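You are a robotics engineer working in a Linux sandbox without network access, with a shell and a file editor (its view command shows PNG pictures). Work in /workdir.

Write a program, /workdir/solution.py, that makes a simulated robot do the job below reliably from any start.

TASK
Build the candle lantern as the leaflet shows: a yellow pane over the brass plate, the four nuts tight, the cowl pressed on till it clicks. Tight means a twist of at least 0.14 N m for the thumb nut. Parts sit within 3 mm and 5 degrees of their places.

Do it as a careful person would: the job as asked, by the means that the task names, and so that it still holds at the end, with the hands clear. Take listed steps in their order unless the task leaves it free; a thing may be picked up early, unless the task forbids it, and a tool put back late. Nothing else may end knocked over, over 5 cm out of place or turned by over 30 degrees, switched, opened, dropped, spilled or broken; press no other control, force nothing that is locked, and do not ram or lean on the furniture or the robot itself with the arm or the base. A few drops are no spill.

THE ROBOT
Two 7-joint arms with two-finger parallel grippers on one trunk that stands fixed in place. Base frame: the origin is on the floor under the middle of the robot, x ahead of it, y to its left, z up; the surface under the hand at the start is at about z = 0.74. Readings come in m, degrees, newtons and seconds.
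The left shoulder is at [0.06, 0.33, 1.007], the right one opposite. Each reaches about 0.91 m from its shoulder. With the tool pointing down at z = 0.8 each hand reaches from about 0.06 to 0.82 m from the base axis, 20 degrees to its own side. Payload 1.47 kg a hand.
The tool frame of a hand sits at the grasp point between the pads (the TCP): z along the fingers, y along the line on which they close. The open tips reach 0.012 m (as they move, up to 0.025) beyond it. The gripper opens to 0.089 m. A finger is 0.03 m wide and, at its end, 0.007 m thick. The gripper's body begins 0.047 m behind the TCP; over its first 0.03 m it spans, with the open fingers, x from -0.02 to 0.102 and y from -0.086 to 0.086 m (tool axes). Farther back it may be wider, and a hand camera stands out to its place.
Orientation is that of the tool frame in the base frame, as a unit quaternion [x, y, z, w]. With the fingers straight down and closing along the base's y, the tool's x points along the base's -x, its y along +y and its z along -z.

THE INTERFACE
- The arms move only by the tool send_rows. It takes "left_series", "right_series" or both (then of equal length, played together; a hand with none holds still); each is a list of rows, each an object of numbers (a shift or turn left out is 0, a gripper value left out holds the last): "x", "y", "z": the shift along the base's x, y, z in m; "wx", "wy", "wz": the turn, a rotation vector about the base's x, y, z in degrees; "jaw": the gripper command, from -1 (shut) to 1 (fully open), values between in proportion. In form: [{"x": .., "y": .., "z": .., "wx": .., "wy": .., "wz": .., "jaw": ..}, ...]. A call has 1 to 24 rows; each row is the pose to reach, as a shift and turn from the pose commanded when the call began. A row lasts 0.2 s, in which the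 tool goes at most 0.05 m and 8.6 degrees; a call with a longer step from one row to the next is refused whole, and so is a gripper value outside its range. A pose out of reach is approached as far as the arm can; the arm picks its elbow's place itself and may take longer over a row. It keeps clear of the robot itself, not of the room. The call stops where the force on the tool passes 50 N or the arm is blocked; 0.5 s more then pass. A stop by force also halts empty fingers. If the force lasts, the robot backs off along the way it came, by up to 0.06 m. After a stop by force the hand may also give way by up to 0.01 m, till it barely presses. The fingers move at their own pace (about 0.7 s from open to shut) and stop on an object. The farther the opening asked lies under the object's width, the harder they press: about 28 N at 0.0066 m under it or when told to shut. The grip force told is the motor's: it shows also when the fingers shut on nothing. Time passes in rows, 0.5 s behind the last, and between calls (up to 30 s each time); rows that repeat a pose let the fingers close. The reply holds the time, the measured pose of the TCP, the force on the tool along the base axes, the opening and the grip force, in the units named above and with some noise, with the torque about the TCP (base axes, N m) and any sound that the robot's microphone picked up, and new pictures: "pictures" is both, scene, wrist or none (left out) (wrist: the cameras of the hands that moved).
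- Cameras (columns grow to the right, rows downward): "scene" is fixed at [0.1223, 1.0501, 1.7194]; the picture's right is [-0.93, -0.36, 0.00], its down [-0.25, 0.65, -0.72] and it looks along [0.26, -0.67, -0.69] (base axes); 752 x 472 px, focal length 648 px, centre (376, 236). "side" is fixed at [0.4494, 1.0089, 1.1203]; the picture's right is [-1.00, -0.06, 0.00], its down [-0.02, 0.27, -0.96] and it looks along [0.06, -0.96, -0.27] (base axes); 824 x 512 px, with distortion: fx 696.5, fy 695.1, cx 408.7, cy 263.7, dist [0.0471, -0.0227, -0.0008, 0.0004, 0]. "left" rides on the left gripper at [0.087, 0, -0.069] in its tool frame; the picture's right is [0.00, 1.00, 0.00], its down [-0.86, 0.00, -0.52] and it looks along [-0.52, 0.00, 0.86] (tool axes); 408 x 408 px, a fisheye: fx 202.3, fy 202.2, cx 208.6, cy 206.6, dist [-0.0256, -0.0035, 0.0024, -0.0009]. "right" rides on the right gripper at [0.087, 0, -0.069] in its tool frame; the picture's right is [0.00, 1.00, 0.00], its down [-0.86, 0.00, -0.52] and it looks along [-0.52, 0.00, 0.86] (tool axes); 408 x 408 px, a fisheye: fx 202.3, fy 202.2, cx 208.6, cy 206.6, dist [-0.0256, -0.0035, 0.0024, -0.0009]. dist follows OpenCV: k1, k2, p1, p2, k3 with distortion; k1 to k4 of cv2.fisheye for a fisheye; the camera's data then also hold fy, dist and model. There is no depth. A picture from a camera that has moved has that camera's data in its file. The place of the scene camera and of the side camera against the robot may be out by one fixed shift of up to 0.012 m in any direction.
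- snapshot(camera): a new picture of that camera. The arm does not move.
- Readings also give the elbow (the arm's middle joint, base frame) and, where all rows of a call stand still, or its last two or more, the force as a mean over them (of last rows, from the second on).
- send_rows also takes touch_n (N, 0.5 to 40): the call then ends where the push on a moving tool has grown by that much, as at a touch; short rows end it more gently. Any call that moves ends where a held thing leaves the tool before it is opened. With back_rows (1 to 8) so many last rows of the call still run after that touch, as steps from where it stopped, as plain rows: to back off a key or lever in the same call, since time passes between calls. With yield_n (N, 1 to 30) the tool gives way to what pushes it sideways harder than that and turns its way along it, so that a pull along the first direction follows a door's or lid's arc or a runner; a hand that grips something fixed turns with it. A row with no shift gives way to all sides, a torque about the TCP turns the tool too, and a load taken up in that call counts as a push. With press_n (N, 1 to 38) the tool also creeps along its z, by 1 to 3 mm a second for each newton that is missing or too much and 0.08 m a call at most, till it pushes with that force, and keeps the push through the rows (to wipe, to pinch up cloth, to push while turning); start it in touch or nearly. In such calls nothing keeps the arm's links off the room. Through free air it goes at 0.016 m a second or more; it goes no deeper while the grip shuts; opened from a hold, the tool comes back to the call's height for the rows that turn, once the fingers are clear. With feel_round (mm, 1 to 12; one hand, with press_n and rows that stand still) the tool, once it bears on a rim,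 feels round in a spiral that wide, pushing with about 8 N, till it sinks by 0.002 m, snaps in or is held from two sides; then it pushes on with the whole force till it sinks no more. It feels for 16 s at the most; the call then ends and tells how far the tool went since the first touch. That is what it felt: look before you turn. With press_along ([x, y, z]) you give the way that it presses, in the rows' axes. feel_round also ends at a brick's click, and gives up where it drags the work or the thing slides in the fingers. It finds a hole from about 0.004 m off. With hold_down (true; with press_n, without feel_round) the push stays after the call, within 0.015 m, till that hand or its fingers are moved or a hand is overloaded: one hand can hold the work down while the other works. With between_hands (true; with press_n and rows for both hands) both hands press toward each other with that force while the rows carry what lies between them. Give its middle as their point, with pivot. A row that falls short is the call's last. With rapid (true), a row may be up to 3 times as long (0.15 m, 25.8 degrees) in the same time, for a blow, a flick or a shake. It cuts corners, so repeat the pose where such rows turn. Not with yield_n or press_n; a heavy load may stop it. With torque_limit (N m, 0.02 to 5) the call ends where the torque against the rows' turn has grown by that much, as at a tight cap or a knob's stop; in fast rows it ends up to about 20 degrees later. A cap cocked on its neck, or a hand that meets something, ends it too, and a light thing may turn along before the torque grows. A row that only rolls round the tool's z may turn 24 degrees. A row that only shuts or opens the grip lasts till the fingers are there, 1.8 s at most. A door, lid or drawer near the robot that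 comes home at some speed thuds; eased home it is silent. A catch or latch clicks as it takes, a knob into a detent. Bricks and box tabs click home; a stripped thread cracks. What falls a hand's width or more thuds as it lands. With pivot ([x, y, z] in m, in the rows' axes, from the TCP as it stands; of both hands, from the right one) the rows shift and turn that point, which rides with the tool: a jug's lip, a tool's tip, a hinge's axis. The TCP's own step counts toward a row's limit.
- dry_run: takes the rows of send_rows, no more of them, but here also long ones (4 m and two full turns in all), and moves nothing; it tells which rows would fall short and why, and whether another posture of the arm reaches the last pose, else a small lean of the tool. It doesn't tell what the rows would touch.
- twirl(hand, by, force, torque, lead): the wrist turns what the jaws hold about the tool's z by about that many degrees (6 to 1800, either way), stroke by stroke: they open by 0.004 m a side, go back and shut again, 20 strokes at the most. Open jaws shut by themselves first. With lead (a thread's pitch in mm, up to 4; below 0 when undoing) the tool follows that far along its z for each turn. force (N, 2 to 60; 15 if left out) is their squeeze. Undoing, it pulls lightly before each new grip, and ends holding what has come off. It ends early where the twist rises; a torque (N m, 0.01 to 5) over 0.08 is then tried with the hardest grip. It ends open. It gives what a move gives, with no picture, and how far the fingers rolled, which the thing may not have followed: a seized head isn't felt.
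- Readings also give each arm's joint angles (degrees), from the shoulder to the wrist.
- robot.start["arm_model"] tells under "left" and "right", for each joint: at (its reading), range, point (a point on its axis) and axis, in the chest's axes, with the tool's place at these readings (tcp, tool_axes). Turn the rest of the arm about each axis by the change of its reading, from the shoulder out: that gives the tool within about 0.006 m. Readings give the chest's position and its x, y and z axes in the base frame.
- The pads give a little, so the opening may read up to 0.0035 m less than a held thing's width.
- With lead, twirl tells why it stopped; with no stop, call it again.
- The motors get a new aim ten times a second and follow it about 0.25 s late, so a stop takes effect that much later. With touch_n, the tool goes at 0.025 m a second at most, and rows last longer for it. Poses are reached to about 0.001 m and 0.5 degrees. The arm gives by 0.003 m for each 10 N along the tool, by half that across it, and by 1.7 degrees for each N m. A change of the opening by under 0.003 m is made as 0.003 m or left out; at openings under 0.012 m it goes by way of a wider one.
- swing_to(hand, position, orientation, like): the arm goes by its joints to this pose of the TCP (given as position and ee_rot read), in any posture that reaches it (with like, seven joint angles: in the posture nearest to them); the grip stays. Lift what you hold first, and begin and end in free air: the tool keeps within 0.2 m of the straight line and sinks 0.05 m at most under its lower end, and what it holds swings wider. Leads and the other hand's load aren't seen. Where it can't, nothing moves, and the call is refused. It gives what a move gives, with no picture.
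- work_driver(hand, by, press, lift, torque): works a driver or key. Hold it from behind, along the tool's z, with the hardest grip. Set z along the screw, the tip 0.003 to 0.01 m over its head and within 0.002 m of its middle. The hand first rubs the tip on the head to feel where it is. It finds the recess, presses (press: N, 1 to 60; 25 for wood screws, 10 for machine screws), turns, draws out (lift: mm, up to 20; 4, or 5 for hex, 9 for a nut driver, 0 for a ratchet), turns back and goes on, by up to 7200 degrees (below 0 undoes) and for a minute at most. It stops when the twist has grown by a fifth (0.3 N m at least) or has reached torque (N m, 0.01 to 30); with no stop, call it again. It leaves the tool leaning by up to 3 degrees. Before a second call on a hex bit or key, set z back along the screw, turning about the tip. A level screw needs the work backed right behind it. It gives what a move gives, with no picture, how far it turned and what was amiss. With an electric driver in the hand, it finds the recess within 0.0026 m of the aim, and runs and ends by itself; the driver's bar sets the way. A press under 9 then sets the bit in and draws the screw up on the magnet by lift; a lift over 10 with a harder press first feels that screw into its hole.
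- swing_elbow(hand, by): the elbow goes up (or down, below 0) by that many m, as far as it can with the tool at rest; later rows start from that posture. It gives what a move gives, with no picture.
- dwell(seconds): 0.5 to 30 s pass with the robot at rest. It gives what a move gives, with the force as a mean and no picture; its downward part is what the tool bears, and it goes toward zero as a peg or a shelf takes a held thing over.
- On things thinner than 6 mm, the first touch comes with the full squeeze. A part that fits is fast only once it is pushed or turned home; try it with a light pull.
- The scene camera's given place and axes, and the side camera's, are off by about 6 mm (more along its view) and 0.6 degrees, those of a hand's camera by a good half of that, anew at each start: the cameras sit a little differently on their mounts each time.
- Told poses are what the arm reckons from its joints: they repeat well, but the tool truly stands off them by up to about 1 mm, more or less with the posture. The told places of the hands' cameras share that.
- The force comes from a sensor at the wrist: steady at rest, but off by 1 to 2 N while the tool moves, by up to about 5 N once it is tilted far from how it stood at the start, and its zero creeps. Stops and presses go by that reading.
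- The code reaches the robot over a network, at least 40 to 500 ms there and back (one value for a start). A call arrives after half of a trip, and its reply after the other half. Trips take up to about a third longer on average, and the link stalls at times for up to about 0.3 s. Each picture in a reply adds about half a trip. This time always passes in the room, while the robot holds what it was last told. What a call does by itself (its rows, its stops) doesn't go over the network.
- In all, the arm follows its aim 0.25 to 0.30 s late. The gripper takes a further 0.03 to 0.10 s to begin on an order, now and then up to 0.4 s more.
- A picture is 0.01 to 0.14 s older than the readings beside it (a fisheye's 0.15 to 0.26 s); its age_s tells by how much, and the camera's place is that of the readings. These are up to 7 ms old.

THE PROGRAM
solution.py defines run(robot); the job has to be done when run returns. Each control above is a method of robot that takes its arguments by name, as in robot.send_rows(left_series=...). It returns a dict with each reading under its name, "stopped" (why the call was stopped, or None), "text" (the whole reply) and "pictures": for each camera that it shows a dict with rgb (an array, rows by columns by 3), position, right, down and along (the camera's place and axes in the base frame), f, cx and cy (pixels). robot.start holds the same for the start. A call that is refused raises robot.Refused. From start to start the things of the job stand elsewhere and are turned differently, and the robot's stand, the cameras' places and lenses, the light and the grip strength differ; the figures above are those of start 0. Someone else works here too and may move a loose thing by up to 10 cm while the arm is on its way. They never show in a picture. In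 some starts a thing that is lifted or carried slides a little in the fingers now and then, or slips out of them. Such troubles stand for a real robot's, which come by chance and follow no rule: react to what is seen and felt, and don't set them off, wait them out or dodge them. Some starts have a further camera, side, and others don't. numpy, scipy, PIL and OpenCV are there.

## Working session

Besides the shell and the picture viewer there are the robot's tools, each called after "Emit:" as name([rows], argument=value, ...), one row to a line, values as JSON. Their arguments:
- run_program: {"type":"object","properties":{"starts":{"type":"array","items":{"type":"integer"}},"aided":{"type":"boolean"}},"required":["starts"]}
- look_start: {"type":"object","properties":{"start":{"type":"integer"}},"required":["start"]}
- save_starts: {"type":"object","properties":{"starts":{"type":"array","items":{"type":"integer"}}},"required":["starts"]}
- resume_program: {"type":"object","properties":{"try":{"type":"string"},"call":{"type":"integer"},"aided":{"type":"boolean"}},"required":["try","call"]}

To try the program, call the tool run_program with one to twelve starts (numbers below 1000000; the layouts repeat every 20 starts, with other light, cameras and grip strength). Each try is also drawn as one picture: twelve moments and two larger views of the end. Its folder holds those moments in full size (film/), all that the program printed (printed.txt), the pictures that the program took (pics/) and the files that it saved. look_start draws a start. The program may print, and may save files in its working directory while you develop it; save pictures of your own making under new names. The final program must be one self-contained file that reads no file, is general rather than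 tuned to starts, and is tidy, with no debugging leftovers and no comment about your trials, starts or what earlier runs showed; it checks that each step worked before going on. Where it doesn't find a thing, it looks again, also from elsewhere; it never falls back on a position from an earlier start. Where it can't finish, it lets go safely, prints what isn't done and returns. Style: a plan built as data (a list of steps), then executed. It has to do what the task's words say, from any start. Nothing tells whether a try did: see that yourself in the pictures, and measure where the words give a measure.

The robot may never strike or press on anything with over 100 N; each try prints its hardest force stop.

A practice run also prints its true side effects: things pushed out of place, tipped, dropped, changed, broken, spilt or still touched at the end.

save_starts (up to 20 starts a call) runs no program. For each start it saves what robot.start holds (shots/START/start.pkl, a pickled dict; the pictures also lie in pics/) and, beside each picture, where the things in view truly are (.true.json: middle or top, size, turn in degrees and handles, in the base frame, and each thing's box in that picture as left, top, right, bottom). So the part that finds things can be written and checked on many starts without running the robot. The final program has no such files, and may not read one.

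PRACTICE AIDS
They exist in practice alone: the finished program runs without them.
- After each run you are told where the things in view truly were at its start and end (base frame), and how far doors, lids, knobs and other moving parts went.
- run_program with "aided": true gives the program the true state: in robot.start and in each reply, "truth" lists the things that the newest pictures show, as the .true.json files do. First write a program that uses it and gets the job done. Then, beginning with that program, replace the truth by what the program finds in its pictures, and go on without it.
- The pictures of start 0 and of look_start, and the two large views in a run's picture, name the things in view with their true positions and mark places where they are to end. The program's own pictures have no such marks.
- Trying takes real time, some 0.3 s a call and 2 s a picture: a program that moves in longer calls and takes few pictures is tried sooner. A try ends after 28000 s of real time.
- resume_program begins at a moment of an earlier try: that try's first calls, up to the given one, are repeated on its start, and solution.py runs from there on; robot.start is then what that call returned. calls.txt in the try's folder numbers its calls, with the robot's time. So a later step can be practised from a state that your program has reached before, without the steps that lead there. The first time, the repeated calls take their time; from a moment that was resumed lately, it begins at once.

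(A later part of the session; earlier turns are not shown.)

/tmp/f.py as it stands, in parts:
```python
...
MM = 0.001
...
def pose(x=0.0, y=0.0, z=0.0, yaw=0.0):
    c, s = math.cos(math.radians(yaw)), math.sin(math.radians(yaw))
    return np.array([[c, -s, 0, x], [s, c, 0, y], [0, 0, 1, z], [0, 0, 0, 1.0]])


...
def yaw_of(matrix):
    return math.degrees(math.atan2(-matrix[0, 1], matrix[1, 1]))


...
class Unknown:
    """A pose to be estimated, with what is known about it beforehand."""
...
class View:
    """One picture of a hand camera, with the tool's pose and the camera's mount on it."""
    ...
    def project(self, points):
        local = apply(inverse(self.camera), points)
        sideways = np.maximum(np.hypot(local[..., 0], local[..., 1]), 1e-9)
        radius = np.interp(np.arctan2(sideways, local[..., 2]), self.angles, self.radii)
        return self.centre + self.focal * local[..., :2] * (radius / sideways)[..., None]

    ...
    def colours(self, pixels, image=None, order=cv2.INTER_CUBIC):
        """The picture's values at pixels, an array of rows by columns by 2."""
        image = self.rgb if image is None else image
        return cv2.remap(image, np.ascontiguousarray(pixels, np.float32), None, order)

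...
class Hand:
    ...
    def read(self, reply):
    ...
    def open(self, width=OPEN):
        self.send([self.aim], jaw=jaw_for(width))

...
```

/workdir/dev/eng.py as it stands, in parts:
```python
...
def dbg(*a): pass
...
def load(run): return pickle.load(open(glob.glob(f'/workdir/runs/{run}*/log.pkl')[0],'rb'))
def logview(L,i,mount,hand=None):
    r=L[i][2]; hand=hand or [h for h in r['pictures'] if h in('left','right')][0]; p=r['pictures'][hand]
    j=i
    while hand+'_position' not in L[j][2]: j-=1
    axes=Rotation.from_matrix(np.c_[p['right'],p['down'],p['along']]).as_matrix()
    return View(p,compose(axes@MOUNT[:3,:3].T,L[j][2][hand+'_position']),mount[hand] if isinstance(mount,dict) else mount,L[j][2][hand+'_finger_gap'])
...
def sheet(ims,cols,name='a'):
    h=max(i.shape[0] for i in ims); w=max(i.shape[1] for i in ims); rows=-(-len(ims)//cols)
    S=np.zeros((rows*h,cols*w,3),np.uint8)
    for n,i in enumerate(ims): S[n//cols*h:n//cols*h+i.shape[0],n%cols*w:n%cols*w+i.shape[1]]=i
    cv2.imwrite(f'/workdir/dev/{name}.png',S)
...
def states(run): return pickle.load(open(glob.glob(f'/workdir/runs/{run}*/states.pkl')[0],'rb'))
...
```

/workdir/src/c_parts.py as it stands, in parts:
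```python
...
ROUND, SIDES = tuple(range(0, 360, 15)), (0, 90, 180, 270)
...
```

```bash
cd /workdir; cat src/f_hand.py; cat src/e_finder.py
```

```text
# ---------------------------------------------------------------------------
# A hand: its moves, its fingers and its camera
# ---------------------------------------------------------------------------

OPEN, TOUCH = 0.089, 3.5
WRIST_HEIGHT, WRIST_OFFSET = 0.247, 0.076
EASY_REACH, FULL_REACH, NEAR_REACH = 0.625, 0.643, 0.17
OTHER_ARM = 0.27        # how near a hand can come to the other arm's shoulder, seen from above
OWN_COLUMN = 0.215      # how near the wrist can come to its own shoulder, on a level with it, unless the elbow swings out
ROLL_LIMIT = 155.0
MOUNT = pose(0.0867, 0, -0.069) @ turn([0, -31.14, 0]) @ pose(yaw=90)


def jaw_for(width):
    return min(1.0, 2 * width / OPEN - 1)


class Trouble(Exception):
    """A step did not work; it may be tried again."""


class Lost(Trouble):
    """A part is not where it was thought to be; spot is where to look for it first."""

    def __init__(self, message, part=None, spot=None):
        super().__init__(message)
        self.part, self.spot = part, part.middle if part and spot is None else spot


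class OutOfReach(Trouble):
    """The arm falls short of a pose."""


class Hand:
    def __init__(self, robot, name):
        self.robot, self.name = robot, name
        self.side = 1 if name == "left" else -1
        start = robot.start
        self.shoulder = np.add(start["chest position"], start["arm_model"][name]["point"][0])
        self.mount = Unknown(MOUNT, 4 * MM, 0.4)
        self.held, self.span, self.heard = None, 0.0, ""       # span is the width of what it holds
        self.read(start)

    def read(self, reply):
        def reading(key):
            return reply[f"{self.name}_{key}"]

        self.tool = compose(Rotation.from_quat(reading("ee_rot")).as_matrix(), reading("position"))
        self.aim = self.tool
        self.gap, self.joints, self.elbow = reading("finger_gap"), reading("joint angles"), np.array(reading("elbow"))
        self.force, self.torque = np.array(reading("contact_force")), np.array(reading("wrist_torque"))
        self.reply, self.stopped = reply, reply["stopped"]
        self.heard += str(reply.get("heard", ""))
        if reply.get("heard"): dbg("heard", reply["heard"])  # dev
        if self.held and (self.gap < 0.5 * self.span or "left the tool" in (self.stopped or "")):
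            dbg("DROP", self.held.kind.name, self.gap, self.tool[:3, 3])
            part, self.held = self.held, None
            raise Lost(f"the {part.kind.name} slipped out of the fingers", part, self.tool[:3, 3])

    @property
    def wrist(self):
        """The last joint's angle, which grows as the hand turns anticlockwise."""
        return self.side * self.joints[6]

    def look(self):
        picture = self.robot.snapshot(camera=self.name)["pictures"][self.name]
        axes = Rotation.from_matrix(np.c_[picture["right"], picture["down"], picture["along"]]).as_matrix()
        self.tool = compose(axes @ MOUNT[:3, :3].T, self.tool[:3, 3])
        load = [(self.held.shape, self.tool @ self.held.value)] if self.held else []
        return View(picture, self.tool, self.mount, self.gap, load)

    def hanging(self, tool=None):
        """How far the fingertips or what they hold reach below the TCP."""
        up = (self.tool if tool is None else tool)[2, :3]
        points = gripper_shape(0.02).corners()
        if self.held:
            points = np.vstack([points, apply(self.held.value, self.held.shape.corners())])
        return -(points @ up).min()

    def bearing(self, tool):
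        return math.degrees(math.atan2(tool[1, 3] - self.shoulder[1], tool[0, 3] - self.shoulder[0]))

    def roll(self, tool):
        """The last joint's angle from the middle of its range, with the arm in one upright plane."""
        return wrap(yaw_of(tool) - self.bearing(tool) + 180.0)

    def stretch(self, tool):
        """The distance from the shoulder to the wrist."""
        flange = tool[:3, 3] - WRIST_HEIGHT * tool[:3, 2] - self.shoulder
        outward = flange - tool[:3, 2] * (flange @ tool[:3, 2])
        return float(np.linalg.norm(flange - WRIST_OFFSET * unit(outward)))

    def reaches(self, tool, limit=FULL_REACH):
        free = tool[0, 3] > NEAR_REACH and math.dist(tool[:2, 3], self.shoulder[:2] * [1, -1]) > OTHER_ARM
        cramped = np.linalg.norm((drawn_back(tool, WRIST_HEIGHT)[:3, 3] - self.shoulder) * [1, 1, 2]) < OWN_COLUMN
        return free and not cramped and self.stretch(tool) < limit and abs(self.roll(tool)) < ROLL_LIMIT

    def within_reach(self, tool):
        """The pose, drawn towards the shoulder if it is too far out."""
        return shifted(tool, *(1.1 * max(0.0, self.stretch(tool) - EASY_REACH) * unit(self.shoulder - tool[:3, 3])[:2]))

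    def send(self, path, jaw=None, **options):
        """One call through the poses of path. Rows count from the commanded pose, so that is kept track of."""
        rows = []
        for goal in path:
            row = dict(zip(("x", "y", "z", "wx", "wy", "wz"), np.concatenate(difference(goal, self.aim)).tolist()))
            rows.append(row if jaw is None else dict(row, jaw=jaw))
        self.read(self.robot.send_rows(**{self.name + "_series": rows}, **options))
        goal = at_height(path[-1], self.tool[2, 3]) if self.stopped and "touch_n" in options else path[-1]
        shift, rotation = difference(self.tool, goal)
        if "press_n" not in options and np.linalg.norm(shift) < 2 * MM and np.linalg.norm(rotation) < 1.0:
            self.aim = compose(turn(0.15 * rotation)[:3, :3] @ goal[:3, :3], goal[:3, 3] + 0.15 * shift)

    def line(self, start, goal, pace):
        """Poses from start to goal, turning the way that keeps the last joint off its ends."""
        begin = self.bearing(start) - 180.0 + self.wrist + wrap(self.roll(start) - self.wrist)
        end = self.bearing(goal) - 180.0 + self.roll(goal)
        if abs(wrap(end - begin)) < 3.0:
            end = begin + wrap(end - begin)
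        first, last = (pose(yaw=-yaw) @ compose(tool[:3, :3], 0.0) for yaw, tool in ((begin, start), (end, goal)))
        lean, shift = difference(last, first)[1], goal[:3, 3] - start[:3, 3]
        count = max(1, math.ceil(max(np.linalg.norm(shift) / pace, math.hypot(end - begin, *lean) / 8.0)))
        return [pose(*(start[:3, 3] + share * shift), begin + share * (end - begin)) @ turn(share * lean) @ first
                for share in np.arange(1, count + 1) / count]

    def move(self, goal, pace=0.04, jaw=None, aloft=False):
        """Go straight to goal through free air and come to rest there; aloft says that there is room all round."""
        for attempt in range(10):
            if attempt == 7 and aloft:
                self.swing(goal)
                dbg("NOTE swung", self.name, np.round(self.joints), self.tool[:3, 3], goal[:3, 3])
            path = self.line(self.aim, goal, pace)
            self.send(path[:12] + path[-1:] * (len(path) <= 12), jaw)
            stopped = self.stopped
            if stopped or len(path) > 4 or abs(self.elbow[1]) > 0.5:
                self.mend_posture(aloft and not stopped)
            if stopped:
                raise Trouble(f"the {self.name} hand was {stopped}")
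            shift, rotation = difference(goal, self.tool)
            if np.linalg.norm(shift) < 2.5 * MM and np.linalg.norm(rotation) < 1.2:
                return
        raise OutOfReach(f"the {self.name} hand does not get to {np.round(goal[:3, 3], 3)}")

    def swing(self, goal):
        """Go to goal by the joints if there is a way, ending with the elbow up."""
        posture = [-self.side * self.bearing(goal), 5.0, 0.0, 110.0, 0.0, 65.0, self.side * self.roll(goal)]
        orientation = Rotation.from_matrix(goal[:3, :3]).as_quat().tolist()
        with contextlib.suppress(self.robot.Refused):
            self.read(self.robot.swing_to(hand=self.name, position=goal[:3, 3].tolist(), orientation=orientation, like=posture))

    def mend_posture(self, aloft):
        """Bring the elbow back up when it has wandered to one side, and the upper arm back when it has rolled round."""
        aside = pose(yaw=self.bearing(self.tool))[:3, 1] @ (self.elbow - self.shoulder)
        if abs(aside) > 0.06 and abs(self.joints[2]) < 75:
            with contextlib.suppress(self.robot.Refused):
                self.read(self.robot.swing_elbow(hand=self.name, by=0.2))
        if aloft and (abs(self.joints[2]) > 40 or self.joints[3] < 10) and lean_of(self.aim) < 30:
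            self.send([shifted(self.aim, z=0.03)] * 2)
            self.swing(self.aim)
            dbg("unwound", self.name, np.round(self.joints), self.tool[:3, 3], self.stopped)

    def open(self, width=OPEN):
        self.send([self.aim], jaw=jaw_for(width))

    def shut(self):
        self.send([self.aim] * 2, jaw=-1.0)

    def twist(self, angle, pace, **options):
        """Roll about the tool's axis, clockwise as seen from behind."""
        count = max(1, math.ceil(abs(angle) / pace))
        self.send([self.aim @ pose(yaw=angle * row / count) for row in range(1, count + 1)], **options)

    def feel(self, radius):
        """Press lightly and feel round for a hole; returns how far the hand sank from the first touch."""
        self.send([self.aim] * 2, press_n=5, feel_round=radius / MM)
        dbg("felt", say(self.reply))
        return -self.reply.get(f"the {self.name} tool went since the first touch", [0, 0, 0])[2]

    def settle(self, goal, points):
        """Come to rest at goal so that points of the tool frame are well over where they belong.

        Each approach ends with another small error, so it is repeated until the error is small enough.
        """
        for attempt in range(16):
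            misses = (apply(self.tool, points) - apply(goal, points))[:, :2]
            if np.linalg.norm(misses, axis=1).max() < (0.25 + 0.025 * attempt) * MM:
                break
            twisted = (np.linalg.norm(misses - misses.mean(0), axis=1).max() > 0.2 * MM
                       or np.linalg.norm(difference(goal, self.tool)[1]) > 0.45)
            centred = goal[:3, 3] + (goal[:3, :3] - self.tool[:3, :3]) @ points.mean(0)
            aim = goal if twisted else compose(self.aim[:3, :3], centred)
            self.send([shifted(aim, z=0.01) @ pose(yaw=2.0 * twisted), aim, aim])
        dbg("settled", attempt, np.linalg.norm(misses, axis=1).max() * 1000, difference(goal, self.tool)[1])

    def creep(self, path, touch):
        """Follow the path until a touch."""
        for first in range(0, len(path), 23):
            self.send(path[first:first + 23] + path[-1:] * (len(path) <= first + 23), touch_n=touch)
            if self.stopped:
                return

    def advance(self, goal, pace):
        """Go to goal along the fingers, until a touch; returns by how much the hand falls short."""
        self.creep(self.line(self.aim, goal, pace), TOUCH)
        return (inverse(self.tool) @ goal)[2, 3]

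    def lower(self, legs, touch):
        """Go straight down until a touch; legs lists (height of the TCP to reach, length of a row)."""
        heights = [self.aim[2, 3]]
        for height, pace in legs:
            if height < heights[-1]:
                heights += list(np.linspace(heights[-1], height, math.ceil((heights[-1] - height) / pace) + 1)[1:])
        self.creep([at_height(self.aim, height) for height in heights[1:] or heights], touch)


# ---------------------------------------------------------------------------
# Finding parts anywhere on the table
# ---------------------------------------------------------------------------

CELL = 2.5 * MM
SEARCH_AREA, LEAFLET_AREA = ((0.14, -0.58), (0.84, 0.68)), ((0.45, -0.5), (1.0, 0.65))
LEVEL = (0.1, 0.1)
LIKELY, SURE = 0.2, 0.55     # agreement of a fitted part with the pictures


class Part(Body):
    def __init__(self, kind, value):
        self.kind, self.rating = kind, 0.0
        super().__init__(kind.shape, value, MM, 1.0)
        self.views = []         # the pictures in which it was last found
        self.grasp = None       # its pose in the tool frame as it was picked up
        self.seat = None        # its pose in the base's frame, once it is on the lantern
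        self.fast = False       # screwed tight or clicked home
        self.hunted = False     # found again after it was lost, so it may be either way up
        self.cloud = kind.shape.edge_points(np.zeros(3), 4 * MM)[0]

    def expect(self, shift, angle, axes=np.eye(4)):
        super().expect(shift, angle, axes)
        self.weight[5, 5] += 0.0 if self.kind.period else 1e8      # the turn of a round part does not show

    def rest(self, shift, yaw, sink=0.2 * MM):
        """Expect it where it is thought to rest, within these spreads."""
        self.expect((shift, shift, sink), (*LEVEL, yaw), inverse(self.value))

    @property
    def top(self):
        return apply(self.value, self.shape.corners())[:, 2].max()

    @property
    def middle(self):
        return apply(self.value, self.kind.centre)

    @property
    def astray(self):
        """Whether it is anything but upright on the table or in its rack."""
        height = self.value[2, 3] - TABLE_HEIGHT
        return tilt_of(self.value) > 2.5 or min(abs(height), abs(height - self.kind.stand)) > 2.5 * MM

    def overlaps(self, parts):
        gaps = (a.shape.distance(apply(inverse(a.value) @ b.value, b.cloud))
                for other in parts if other.kind not in RACKS for a, b in ((self, other), (other, self)))
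        return any(gap.min() < -2 * MM or np.mean(gap < 6 * MM) > 0.35 for gap in gaps)


def scene_of(parts):
    return [(part.shape, part.value) for part in parts]


def evidence(views, material, area, level):
    """A grid over the area, and how sure the views are that at this level a cell lies in a thing of this material."""
    (x0, y0), (x1, y1) = area
    cells = np.moveaxis(np.mgrid[x0:x1:CELL, y0:y1:CELL], 0, -1)
    points, total, weights = np.dstack([cells, np.full(cells.shape[:2], level)]), 0.0, 1e-3
    for view in views:
        pixels = view.project(points)
        weight = view.colours(pixels, view.clear, cv2.INTER_LINEAR) * (0.3 / np.linalg.norm(points - view.eye, axis=-1)) ** 2
        bare = (material != TABLE) * view.tone(TABLE) * view.sound
        total += weight * view.colours(pixels, view.tone(material) - 2.0 * bare, cv2.INTER_LINEAR)
        weights += weight
    return cells, np.clip(total / (weights + 0.05), 0.0, 1.0).astype(np.float32)


def find_table(views):
    """The part of the search area that is table: it ends at the table's near edge and at its right edge."""
    cells, layer = evidence(views, TABLE, SEARCH_AREA, TABLE_HEIGHT)
    x, y = cells[:, 0, 0], cells[0, :, 1]
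    near = x[np.argmax(layer[:, np.abs(y + 0.05) < 0.35].mean(1) > 0.4)]
    return (near, y[np.argmax(layer[(near < x) & (x < 0.75)].mean(0) > 0.4)]), SEARCH_AREA[1]


def find_leaflet(views):
    """The leaflet, by the near edge of the largest white patch; as a list that is empty if there is none."""
    cells, layer = evidence(views, PAPER, LEAFLET_AREA, TABLE_HEIGHT + LEAFLET.level)
    white = layer > 0.25
    labels = ndimage.label(ndimage.binary_dilation(white, iterations=3))[0] * white
    patch = cells[labels == 1 + np.bincount(labels.ravel(), minlength=2)[1:].argmax()]
    if len(patch) * CELL ** 2 < 0.005:
        return []
    edges = []
    for yaw in range(-40, 41):
        back, along = (patch @ pose(yaw=yaw)[:2, :2]).T
        along = along[back < back.min() + 0.03]
        edges.append((np.sum(back < back.min() + 0.01), pose(yaw=yaw) @ pose(back.min(), (along.min() + along.max()) / 2, TABLE_HEIGHT)))
    return [Part(LEAFLET, max(edges, key=lambda edge: edge[0])[1])]


def stencil(shape, place, level):
    """Weights that favour the shape's section at a level, and count against its surroundings."""
    radius = math.ceil(np.hypot(*apply(place, shape.corners())[:, :2].T).max() / CELL) + 5
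    cells = np.mgrid[-radius:radius + 1, -radius:radius + 1].reshape(2, -1).T * CELL
    inner = shape.distance(apply(inverse(place), np.c_[cells, np.full(len(cells), level)])).reshape(2 * radius + 1, -1) < MM
    rim = ndimage.binary_dilation(inner, iterations=4) & ~ndimage.binary_dilation(inner)
    return (inner / inner.sum() - rim / rim.sum()).astype(np.float32)


def candidates(views, kind, height, area):
    """Scores and poses, the best first, for a part of this kind that stands at this height."""
    cells, layer = evidence(views, kind.colour, area, height + kind.level)
    period = 90 if kind is POST else kind.period or 1
    yaws = np.arange(-period / 2, period / 2, min(6.0, 0.3 / np.abs(kind.shape.corners()[:, :2]).max()))
    best, best_yaw = np.zeros_like(layer), np.zeros_like(layer)
    for yaw in yaws:
        score = cv2.filter2D(layer, -1, stencil(kind.shape, pose(yaw=yaw), kind.level), borderType=cv2.BORDER_CONSTANT)
        best, best_yaw = np.maximum(best, score), np.where(score > best, yaw, best_yaw)
    found = []
    while best.max() > 0.12 and len(found) < 40:
        cell = np.unravel_index(best.argmax(), best.shape)
        found.append((float(best[cell]), pose(*cells[cell], height, best_yaw[cell])))
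        best[np.linalg.norm(cells - cells[cell], axis=-1) < 16 * MM] = 0
    return found


def pixels_over(view, points, counts=(30, 30)):
    """A grid of pixels, so many columns and rows, over the picture of points."""
    lines = [np.linspace(values.min(), values.max(), count) for values, count in zip(view.project(points).T, counts)]
    return np.stack(np.meshgrid(*lines), -1).reshape(-1, 2)


def tones_on(view, part, others, pixels):
    """How well those of pixels that should show the part's colour do so."""
    rays = view.rays(pixels)
    depth, material, _ = cast([(part.shape, part.place(view))], view.eye, rays)
    seen = view.inside(pixels) & (material == part.kind.colour) & (depth < cast([view.gripper(), *others], view.eye, rays)[0])
    tones, sound = (view.colours(pixels[None], image, cv2.INTER_LINEAR)[0, seen] for image in (view.tone(part.kind.colour), view.sound))
    return np.maximum(tones, 0.5 * (1.0 - sound))


def cover(views, part, others):
    """The share of the pixels where the part should be that have its colour."""
    tones = [tones_on(view, part, others, pixels_over(view, apply(part.place(view), part.shape.corners()))) for view in views]
    return float(np.concatenate([[0.5], *tones]).mean())


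def best_views(views, part, count=4):
    """The nearest of the views that show the part's place."""
    showing = [view for view in views if view.colours(view.project(part.middle)[None, None], view.clear)[0, 0] > 0.5]
    return sorted(showing, key=lambda view: math.dist(view.eye, part.middle))[:count]


def polish(views, part, others, spread=5 * MM):
    """Fit a roughly placed part to the pictures; returns how well it agrees with them, from 0 to 1."""
    part.views, views, start, results = views, best_views(views, part), part.value, []
    starts = [start]
    if part.kind is POST and not part.astray:       # it may stand in its rack or beside it
        starts = [at_height(start @ pose(yaw=yaw), TABLE_HEIGHT + z) for yaw in (0, 30, -30) for z in (POST.stand, 0.0)]
    for part.value in starts:
        part.rest(spread, 15)
        fit([(view, [part]) for view in views], (), others, (6.0, 4.0, 2.5, 1.5))
        results.append((part.support, part.value))
    part.support, part.value = max(results, key=lambda result: result[0])
    return part.support * cover(views, part, others)


def recognise(views, kind, known, count, area):
    """Up to count upright parts of this kind that the views show in the area, apart from the known ones."""
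    others, found, doubtful = scene_of(known), [], []
    for score, place in candidates(views, kind, TABLE_HEIGHT + kind.stand, area):
        part = Part(kind, place)
        if len(found) < count and len(doubtful) < 8 and not part.overlaps(known + found):
            part.rating = polish(views, part, others) * min(1.0, score / 0.5)
            (found if part.rating > SURE and not part.overlaps(known + found) else doubtful).append(part)
    for part in sorted(doubtful, key=lambda part: -part.rating):
        if len(found) < count and part.rating > LIKELY and not part.overlaps(known + found):
            found.append(part)
    dbg("recognise", kind.name, *[f"{p.rating:.2f}{'' if p in found else 'x'}" for p in dict.fromkeys(found + doubtful)])
    return found


def marks(views, part, others, patch, normal):
    """How far the middle of a patch stands out from its two flanks, on the sides towards +x, +y, -x and -y.

    The patch has rows of three points on the +x side. Also returns how well each side was seen.
    """
    contrasts, weights = np.zeros((2, 4, len(views)))
    for side, (index, view) in itertools.product(range(4), enumerate(views)):
        face = part.value @ pose(yaw=SIDES[side])
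        points = apply(face, patch)
        pixels, rays = view.project(points), (points - view.eye).reshape(-1, 3)
        distance = np.linalg.norm(rays, axis=1)
        seen = cast([view.gripper(), *others], view.eye, unit(rays))[0] > distance
        seen = (seen.reshape(-1, 3) & view.inside(pixels)).all(1)
        facing = -unit(rays[1]) @ face[:3, :3] @ normal
        if facing > 0.15 and seen.any():
            light = np.log(view.colours(pixels)[seen].sum(2).clip(1))
            contrasts[side, index] = np.median(np.median(np.c_[light[:, 1:2] - light[:, ::2], np.zeros(len(light))], 1))
            weights[side, index] = seen.mean() * facing ** 2 * (0.3 / distance.mean()) ** 4
    return contrasts, weights


def groove_scores(views, post, others):
    """For each quarter turn of the post, how strongly the pictures show its grooves there."""
    flanks = (-5.5 * MM, 0, 5.5 * MM)
    patches = [([[(9.5 * MM, y, z * MM) for y in flanks] for z in range(20, 86, 8)], (1, 0, 0)),
               ([[(7.5 * MM, y, POST_LENGTH) for y in flanks]], UP)]
    contrasts, weights = np.concatenate([marks(views, post, others, *patch) for patch in patches], 2)
    sides = ((np.minimum(np.abs(contrasts), 0.25) - 0.06) * weights).sum(1)
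    return sides + np.roll(sides, -1)


def plate_scores(views, base, others):
    """For each side of the base, how strongly the pictures show the brass plate there (below 0: not there)."""
    patch = [[(HALF + MM, (y + flank) * MM, z * MM) for flank in (-32, 0, 32)] for y in (-10, 0, 10) for z in (6, 9)]
    contrasts, weights = marks(views, base, [*others, (base.shape, base.value)], patch, (1, 0, 0))
    return ((np.clip(contrasts, 0, 0.4) - 0.15) * weights).sum(1)
```

```bash
cd /workdir; for r in 021_start76 036_start274 036_start270 023_start84; do echo == $r; grep -E "dish" runs/$r/dbg.txt | cut -c1-150 | head -40; done; cat dev/t58.py 2>/dev/null | head -30; cat dev/t57.py | head -30
```

```text
== 021_start76
23: recognise dish 0.57
158: sight [dish [561.37 132.65 740.52] yaw -0.50 n [0.07 0.02] sup 0.80/92] 1 [ 0.14  0.03 -0.06]
161: sight [dish [561.27 132.87 740.51] yaw -0.50 n [0.06 0.01] sup 0.82/299] 0.99 [-0.11  0.22 -0.01]
164: LIFT dish 388 [0.56 0.13 0.77]
169: DROP made dish [0.5  0.08 0.95]
169: TROUBLE Lost made drop of dish
177: NOTE hunt [dish [517.71 191.74 740.  ] yaw 14.46 n [-0.01  0.01] sup 0.75/273] tilt 0 0.73 13.2 0.9929
186: NOTE hunt [dish [517.46 191.61 739.96] yaw 15.88 n [-0.01 -0.01] sup 0.74/495] tilt 0 0.72 28.9 0.9917
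206: gone [dish [517.85 191.3  740.07] yaw 15.88 n [ 0.   -0.01] sup 0.49/240]
215: NOTE hunt [dish [517.94 191.52 756.21] yaw -6.99 n [ 0. -0.] sup 0.79/109] tilt 180 0.69 4.1 0
224: NOTE hunt [dish [517.61 191.44 756.2 ] yaw 45.67 n [-0. -0.] sup 0.73/191] tilt 180 0.68 9.4 0
247: gone [dish [517.74 192.43 756.3 ] yaw 45.67 n [-0.01  0.01] sup 0.78/205]
247: NOTE hunt [dish [517.83 192.3  740.  ] yaw -38.53 n [-0.01 -0.  ] sup 0.76/208] tilt 0 0.74 9.8 0.97
256: NOTE hunt [dish [517.47 191.89 739.82] yaw 20.34 n [-0.01 -0.01] sup 0.76/461] tilt 0 0.74 25.2 0.9876
== 036_start274
27: recognise dish 0.34 0.18x 0.17x 0.20x
71: STEP dish - - right 2.921
73: sight [dish [396.27  41.24 740.02] yaw -0.50 n [ 0.03 -0.01] sup 0.44/86] 0.98 [ 0.77 -0.75  0.15]
76: sight [dish [396.13  40.97 740.94] yaw -0.50 n [0.05 0.  ] sup 0.68/279] 0.81 [-0.14 -0.27  0.91]
79: LIFT dish 176.3 [0.4  0.04 0.77]
83: held  0 [ 0.42  0.42 -0.28] [dish [-0.32  0.42 29.08] yaw -135.00 n [-0.04 -0.  ] sup 0.66/172]
86: held  0 [ 0.15  0.71 -0.09] [dish [-0.59  0.71 29.28] yaw -135.00 n [-0.07  0.  ] sup 0.85/184]
93: confirm [dish [551.28 -14.95 753.06] yaw -32.26 n [-0.   -0.02] sup 0.54/72] 0.94 [ 0.38  0.65  0.02 -0.    0.    0.  ]
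104: NOTE confirm [dish [547.57 -13.93 751.02] yaw -31.89 n [ 9.96 -1.61] sup 0.60/178] [-2.95 -0.64 -2.28 -3.94  9.29 -0.01]
104: TROUBLE Lost the dish is not in its place 
118: NOTE hunt [dish [550.34 -14.43 772.36] yaw -21.33 n [-0.  0.] sup 0.75/283] tilt 180 0.69 1.15  
128: NOTE hunt [dish [550.52 -14.43 772.32] yaw -21.33 n [-0.    0.01] sup 0.73/419] tilt 180 0.67 1.06  
128: NOTE retrieve [dish [550.52 -14.43 772.32] yaw -21.33 n [-0.    0.01] sup 0.73/419] 4.802 left odd 0 0
136: sight [dish [551.72 -14.92 772.12] yaw -21.33 n [-0.    0.01] sup 0.79/73] 0.5 [ 1.2  -0.49 -0.2 ]
139: sight [dish [551.46 -15.19 771.5 ] yaw -21.33 n [-0.01  0.01] sup 0.94/125] 0.5 [-0.27 -0.27 -0.62]
142: LIFT dish 318 [ 0.55 -0.02  0.79]
151: NOTE over dish 0.02946 [0.7 0.2 0. ] False
175: STEP dish - - right 3.378
178: sight [dish [ 503.17 -164.73  739.64] yaw 150.00 n [ 0.02 -0.  ] sup 0.43/87] 1 [-0.28 -0.29  0.23]
181: sight [dish [ 502.83 -164.73  740.36] yaw 150.00 n [ 0.02 -0.01] sup 0.51/280] 1 [-0.34  0.    0.72]
184: LIFT dish 419.6 [ 0.5  -0.16  0.77]
188: held  -2 [-0.09  0.58 -0.58] [dish [ 0.18  0.58 28.77] yaw -15.00 n [0.21 0.  ] sup 0.41/172]
191: held  -2 [ 0.3   0.64 -0.74] [dish [ 0.57  0.64 28.61] yaw -15.00 n [0.19 0.  ] sup 0.50/181]
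197: confirm [dish [550.31 -14.78 753.21] yaw -152.24 n [ 0.02 -0.06] sup 0.54/72] 1 [-0.01 -0.48  0.12 -0.   -0.    0.  ]
208: NOTE confirm [dish [550.54 -14.31 745.34] yaw -152.27 n [-2.13 -0.13] sup 0.69/137] [-0.28 -0.44 -8.07  0.77  1.86 -0.02]
208: TROUBLE Lost the dish is not in its place 
219: NOTE hunt [dish [550.   -14.64 772.05] yaw 91.93 n [ 0. -0.] sup 0.88/288] tilt 180 0.82 1.3  
229: NOTE hunt [dish [550.2  -14.74 772.03] yaw -121.68 n [-0.  0.] sup 0.92/415] tilt 180 0.85 1.28  
243: NOTE retrieve [dish [550.2  -14.74 772.03] yaw -121.68 n [-0.  0.] sup 0.92/415] 5.463 right odd 0 0
248: sight [dish [550.61 -14.96 772.04] yaw -121.68 n [-0.01  0.01] sup 0.85/73] 0.5 [ 0.41 -0.22  0.01]
251: sight [dish [550.58 -14.99 771.5 ] yaw -121.68 n [-0.    0.01] sup 0.91/152] 0.5 [-0.03 -0.03 -0.54]
254: LIFT dish 591.6 [ 0.55 -0.02  0.79]
264: NOTE over dish 0.02707 [ 0.7 -0.5  1.8] False
284: STEP dish - - left 2.955
287: sight [dish [399.29  29.73 739.63] yaw -90.00 n [-0. -0.] sup 0.77/88] 1 [ 0.69 -0.78  0.15]
290: sight [dish [399.3   29.66 739.97] yaw -90.00 n [ 0.   -0.02] sup 0.80/281] 0.96 [ 0.01 -0.07  0.34]
293: LIFT dish 685.2 [0.4  0.03 0.77]
297: held  0 [-0.23  0.4  -0.45] [dish [-0.49  0.4  28.68] yaw -135.00 n [-0.07  0.01] sup 0.67/177]
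300: held  0 [ 0.03  0.36 -0.71] [dish [-0.23  0.36 28.42] yaw -135.00 n [-0.01 -0.01] sup 0.72/180]
307: confirm [dish [551.16 -15.93 753.04] yaw -62.26 n [-0.    0.04] sup 0.92/72] 0.97 [ 0.37 -0.15 -0.03 -0.   -0.   -0.01]
== 036_start270
27: recognise dish 0.32 0.23x 0.18x 0.16x 0.16x 0.14x 0.12x 0.12x
57: gone [dish [474.83 220.92 739.83] yaw -0.50 n [ 0.03 -0.01] sup 0.37/253]
57: NOTE hunt [dish [470.79 221.76 765.1 ] yaw 164.90 n [17.61 -4.75] sup 0.73/222] tilt 161 0.63 1 unsteady 
70: NOTE hunt [dish [470.62 221.77 762.75] yaw -179.29 n [21.03  0.26] sup 0.74/429] tilt 158 0.62 1 unsteady 
70: NOTE retrieve [dish [470.62 221.77 762.75] yaw -179.29 n [21.03  0.26] sup 0.74/429] 5.507 left odd 0 22
72: sight [dish [471.31 220.95 762.89] yaw -179.29 n [21.03  0.26] sup 0.75/72] 0.5 [ 0.69 -0.82  0.14]
75: sight [dish [470.9  221.38 762.84] yaw -179.29 n [21.03  0.26] sup 0.68/187] 0.5 [-0.41  0.43 -0.05]
79: TROUBLE Lost the dish is not between the fingers 
89: NOTE hunt [dish [474.22 244.16 762.68] yaw -141.87 n [20.65 16.21] sup 0.65/271] tilt 153 0.56 1.06 unsteady 
99: NOTE hunt [dish [475.72 243.23 762.62] yaw -97.86 n [ 2.79 20.18] sup 0.73/429] tilt 159 0.63 1.07 unsteady 
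99: NOTE retrieve [dish [475.72 243.23 762.62] yaw -97.86 n [ 2.79 20.18] sup 0.73/429] 5.599 left odd 0 21
101: sight [dish [476.88 242.97 762.56] yaw -97.86 n [ 2.78 20.18] sup 0.75/72] 0.5 [ 1.17 -0.25 -0.06]
104: sight [dish [475.64 243.34 762.55] yaw -97.86 n [ 2.78 20.19] sup 0.42/189] 0.5 [-1.24  0.37 -0.  ]
108: TROUBLE Lost the dish is not between the fingers 
119: NOTE hunt [dish [496.34 259.88 763.19] yaw 132.63 n [ 15.27 -16.59] sup 0.71/271] tilt 157 0.61 0.99 unsteady 
129: NOTE hunt [dish [500.83 259.72 762.83] yaw 39.47 n [-17.04 -14.03] sup 0.79/413] tilt 157 0.68 0.97 unsteady 
129: NOTE retrieve [dish [500.83 259.72 762.83] yaw 39.47 n [-17.04 -14.03] sup 0.79/413] 8.862 left odd 0 23
132: sight [dish [500.73 258.89 763.11] yaw 39.47 n [-17.04 -14.03] sup 0.69/72] 0.5 [-0.09 -0.83  0.28]
135: sight [dish [500.81 259.59 763.25] yaw 39.47 n [-17.04 -14.03] sup 0.67/188] 0.5 [0.08 0.7  0.14]
139: TROUBLE Lost the dish is not between the fingers 
148: NOTE hunt [dish [474.9  269.58 763.54] yaw -125.86 n [12.63 17.48] sup 0.71/270] tilt 158 0.61 1.06 unsteady 
160: NOTE hunt [dish [474.8  269.64 762.19] yaw -132.67 n [13.82 15.  ] sup 0.75/412] tilt 159 0.64 1.05 unsteady 
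160: NOTE retrieve [dish [474.8  269.64 762.19] yaw -132.67 n [13.82 15.  ] sup 0.75/412] 5.527 right odd 0 21
167: sight [dish [475.22 269.61 761.87] yaw -132.67 n [13.83 15.  ] sup 0.71/78] 0.5 [ 0.43 -0.03 -0.31]
170: sight [dish [475.26 269.63 761.58] yaw -132.67 n [13.83 15.  ] sup 0.28/200] 0.5 [ 0.04  0.02 -0.29]
170: TROUBLE Lost the dish is not where it was 
186: NOTE hunt [dish [387.84 288.59 739.93] yaw 136.05 n [ 0.   -0.01] sup 0.62/270] tilt 0 0.58 1.05  
197: NOTE hunt [dish [388.4  288.85 739.26] yaw -117.41 n [0.01 0.  ] sup 0.46/494] tilt 0 0.42 1.08  swapped
197: STEP dish - - left 3.061
199: sight [dish [389.61 287.9  739.35] yaw -117.41 n [0. 0.] sup 0.29/92] 0.95 [ 1.21 -0.95  0.1 ]
199: TROUBLE Lost the dish is not where it was 
211: NOTE hunt [dish [389.87 286.3  763.63] yaw -48.24 n [-12.79  14.33] sup 0.63/286] tilt 160 0.55 1.07 unsteady 
223: NOTE hunt [dish [390.45 288.51 762.75] yaw -0.25 n [-17.67   0.08] sup 0.73/428] tilt 162 0.62 1.08 unsteady 
223: NOTE retrieve [dish [390.45 288.51 762.75] yaw -0.25 n [-17.67   0.08] sup 0.73/428] 5.561 left odd 0 18
225: sight [dish [389.75 286.38 762.75] yaw -0.25 n [-17.68   0.08] sup 0.74/82] 0.5 [-0.7  -2.14  0.01]
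228: sight [dish [389.57 287.25 762.59] yaw -0.25 n [-17.68   0.08] sup 0.53/197] 0.5 [-0.18  0.88 -0.16]
232: TROUBLE Lost the dish is not between the fingers 
243: NOTE hunt [dish [382.75 267.64 763.38] yaw 46.47 n [-17.  -17.9] sup 0.65/272] tilt 154 0.56 1.08 unsteady 
255: NOTE hunt [dish [382.74 264.59 762.83] yaw -23.15 n [-16.22   6.94] sup 0.76/433] tilt 162 0.65 1.08 unsteady 
255: NOTE retrieve [dish [382.74 264.59 762.83] yaw -23.15 n [-16.22   6.94] sup 0.76/433] 5.249 left odd 0 18
== 023_start84
27: recognise dish 0.65
58: STEP dish - - left 2.973
60: sight [dish [362.46 120.1  740.08] yaw -0.50 n [-0.02  0.01] sup 0.76/100] 1 [ 0.74 -0.5   0.04]
63: sight [dish [362.42 120.14 740.48] yaw -0.50 n [-0.01  0.01] sup 0.84/310] 0.92 [-0.03  0.04  0.4 ]
66: LIFT dish 136.7 [0.36 0.12 0.77]
71: DROP made dish [0.47 0.11 0.95]
71: TROUBLE Lost made drop of dish
84: NOTE hunt [dish [373.68  94.02 756.35] yaw 16.59 n [ 0. -0.] sup 0.68/261] tilt 180 0.61 13.3 0
94: NOTE hunt [dish [373.9   93.9  739.85] yaw -63.57 n [-0.   -0.01] sup 0.71/531] tilt 0 0.69 29.8 0.9994
94: STEP dish - - left 2.981
96: sight [dish [374.43  93.05 739.73] yaw -63.57 n [-0.   -0.01] sup 0.76/99] 1 [ 0.53 -0.85 -0.13]
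99: sight [dish [374.46  93.01 740.11] yaw -63.57 n [ 0.01 -0.01] sup 0.87/309] 0.92 [ 0.03 -0.04  0.38]
102: LIFT dish 215.5 [0.37 0.09 0.77]
106: held  -2 [ 0.14  0.68 -0.73] [dish [ 0.36  0.68 29.16] yaw -105.00 n [0.15 0.  ] sup 0.73/190]
109: held  0 [ 0.22  0.69 -0.93] [dish [ 0.44  0.69 28.96] yaw -105.00 n [0.24 0.  ] sup 0.90/199]
119: confirm [dish [610.93  89.52 753.19] yaw -96.70 n [-0.09 -0.05] sup 0.88/91] 0.98 [-0.03  0.29 -0.27 -0.   -0.    0.01]
exec(open('/workdir/dev/eng.py').read())
D=pickle.load(open('/tmp/marks.pkl','rb')); R={}
def measure(v,top,radius):
    spots=top+np.array([[(*p,0) for p in polygon(r,sides=32)] for r in np.arange(0,radius+1e-6,0.5*MM)])
    light=np.log(v.colours(v.project(spots)).clip(0)+10)
    pale=light[...,1]-light[...,0]; g=light[...,1]
    off=np.linalg.norm(light-np.median(light,(0,1)),axis=2)
    return np.array([pale.max()-np.median(pale),np.percentile(pale,97)-np.median(pale),off.max(),np.median(np.abs(g[4:]-g[:-4]).max(0))])
for rn,i,k,s,vd in D:
    v=View.__new__(View); v.__dict__=vd; v.rgb=v.rgb.astype(np.float32); K=KINDS[k]
    top=np.array([*s[:2],TABLE_HEIGHT+K.height])
    if k=='candle':
        R.setdefault('wick',[]).append((measure(v,top,7*MM),rn,i))
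        away=unit((v.eye-top)*[1,1,0])
        R.setdefault('plain',[]).append((measure(v,top+9.5*MM*away,7*MM),rn,i))
    else: R.setdefault('hollow' if (rn=='037_start301' or s[2]>0.755 or rn=='023_start87' and 1060<i<1245) else 'dome',[]).append((measure(v,top,14*MM),rn,i))
for k,v in R.items():
    a=np.array([x[0] for x in v]); c=0 if k in('wick','plain') else 3
    print(k,len(a),'min',a.min(0),'p5',np.percentile(a,5,axis=0),'med',np.median(a,0),'p95',np.percentile(a,95,axis=0),'max',a.max(0),[(*x[1:],round(x[0][c],2)) for x in sorted(v,key=lambda x:x[0][c]*(1 if k in('wick','hollow') else -1))[:4]])
"""collect close views of candle and cowl"""
exec(open('/workdir/dev/eng.py').read())
import re
out=[]
for d in sorted(glob.glob('/workdir/runs/02[1-9]_*')+glob.glob('/workdir/runs/03[67]_*')):
    rn=d.split('/')[-1]
    try: L=load(rn); st=states(rn)[1]
    except Exception: continue
    M={h:Unknown(m[0],4*MM,0.4) for h,m in zip(('left','right'),st['hands'])}
    lines=open(d+'/dbg.txt').readlines()
    for l,n in zip(lines,lines[1:]):
        m=re.match(r'(\d+): sight \[(candle|cowl) \[([-\d. ]+)\] yaw \S+ n \[([-\d. ]+)\]',l)
        if m and ' shut' in n and np.abs([float(x) for x in m.group(4).split()]).max()<3:
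            i=int(m.group(1)); s=np.array([float(x) for x in m.group(3).split()])/1000
            v=logview(L,i,M); v.rgb=v.rgb.astype(np.float16); v.sound=None
            out.append((rn,i,m.group(2),s,v.__dict__))
pickle.dump(out,open('/tmp/marks.pkl','wb')); print(len(out))
```

```bash
cd /workdir; cat > dev/t61.py <<'E'
"""collect close views of the dish"""
exec(open('/workdir/dev/eng.py').read())
import re
out=[]
for d in sorted(glob.glob('/workdir/runs/02[1-9]_*')+glob.glob('/workdir/runs/03[2-7]_*')):
    rn=d.split('/')[-1]
    try: L=load(rn); st=states(rn)[1]
    except Exception: continue
    M={h:Unknown(m[0],4*MM,0.4) for h,m in zip(('left','right'),st['hands'])}
    lines=open(d+'/dbg.txt').readlines()
    for l,n in zip(lines,lines[1:]):
        m=re.match(r'(\d+): sight \[(dish) \[([-\d. ]+)\] yaw \S+ n \[([-\d. ]+)\]',l)
        if m and ' shut' in n:
            i=int(m.group(1)); s=np.array([float(x) for x in m.group(3).split()])/1000
            if np.abs([float(x) for x in m.group(4).split()]).max()>3: continue
            v=logview(L,i,M); v.rgb=v.rgb.astype(np.float16); v.sound=None
            out.append((rn,i,m.group(2),s,v.__dict__))
pickle.dump(out,open('/tmp/dish.pkl','wb')); print(len(out))
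ims=[]
for rn,i,k,s,vd in out:
    v=View.__new__(View); v.__dict__=vd; v.rgb=v.rgb.astype(np.float32)
    top=np.array([*s[:2],s[2]+(0.016 if s[2]<0.75 else 0)])
    g=np.mgrid[-30:30:0.5,-30:30:0.5].T*MM
    away=yaw_of(v.tool)
    pts=top+np.dstack([g,np.zeros(g.shape[:2])])@pose(yaw=away)[:3,:3].T
    im=v.colours(v.project(pts)).clip(0,255).astype(np.uint8)[:,:,::-1].copy()
    cv2.putText(im,f"{rn[1:3]}_{rn.split('start')[1]}:{i}",(1,10),0,0.35,(0,0,255),1); ims.append(im)
sheet(ims,12)
E
python dev/t61.py
```

```text
108
```

View /workdir/dev/a.png

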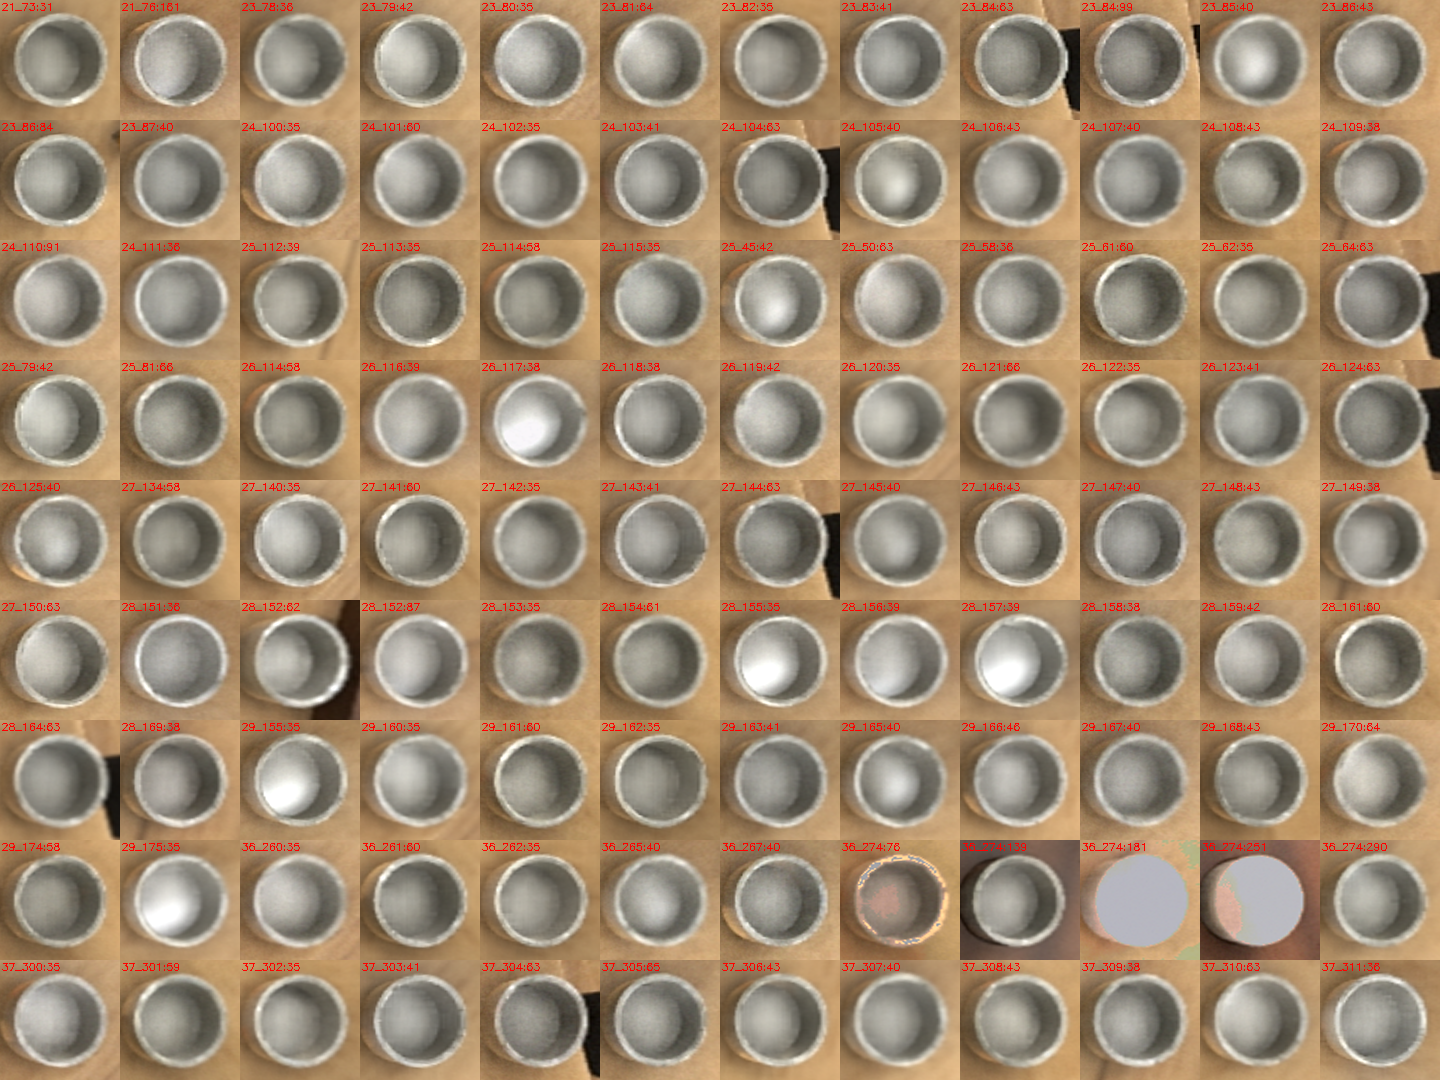

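```bash
cd /workdir; cat > dev/t62.py <<'E'
exec(open('/workdir/dev/eng.py').read())
D=pickle.load(open('/tmp/dish.pkl','rb')); R=[]
for rn,i,k,s,vd in D:
    v=View.__new__(View); v.__dict__=vd; v.rgb=v.rgb.astype(np.float32)
    top=np.array([*s[:2],s[2]+(0.016 if s[2]<0.75 else 0)])
    radii=np.arange(44)*0.5*MM
    spokes=top+np.array([np.outer(radii,pose(yaw=h)[:3,0]) for h in ROUND])
    g=np.log(v.colours(v.project(spokes)).clip(0)+10)[...,1]
    d=(g[:,4:]-g[:,:-4])
    R.append((np.median(np.abs(d).max(1)),np.median(d.max(1)),np.median(d[:,30:].max(1)),np.percentile(d[:,30:].max(1),75),rn,i))
for c in range(4):
    S=sorted(R,key=lambda r:r[c]); print(c,[(round(float(r[c]),2),r[4][4:],r[5]) for r in S[:8]],np.median([r[c] for r in R]))
E
python dev/t62.py
```

```text
0 [(0.01, 'start274', 181), (0.04, 'start274', 251), (0.25, 'start175', 35), (0.28, 'start160', 35), (0.29, 'start116', 39), (0.29, 'start120', 35), (0.3, 'start152', 87), (0.3, 'start170', 64)] 0.38918972
1 [(0.01, 'start274', 181), (0.02, 'start274', 251), (0.25, 'start175', 35), (0.25, 'start117', 38), (0.28, 'start160', 35), (0.28, 'start170', 64), (0.29, 'start116', 39), (0.29, 'start120', 35)] 0.3851285
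2 [(0.01, 'start274', 181), (0.02, 'start274', 251), (0.25, 'start175', 35), (0.25, 'start117', 38), (0.28, 'start160', 35), (0.28, 'start170', 64), (0.29, 'start116', 39), (0.29, 'start120', 35)] 0.3851285
3 [(0.01, 'start274', 181), (0.02, 'start274', 251), (0.37, 'start260', 35), (0.37, 'start50', 63), (0.38, 'start145', 40), (0.38, 'start142', 35), (0.38, 'start117', 38), (0.38, 'start175', 35)] 0.46942896
```

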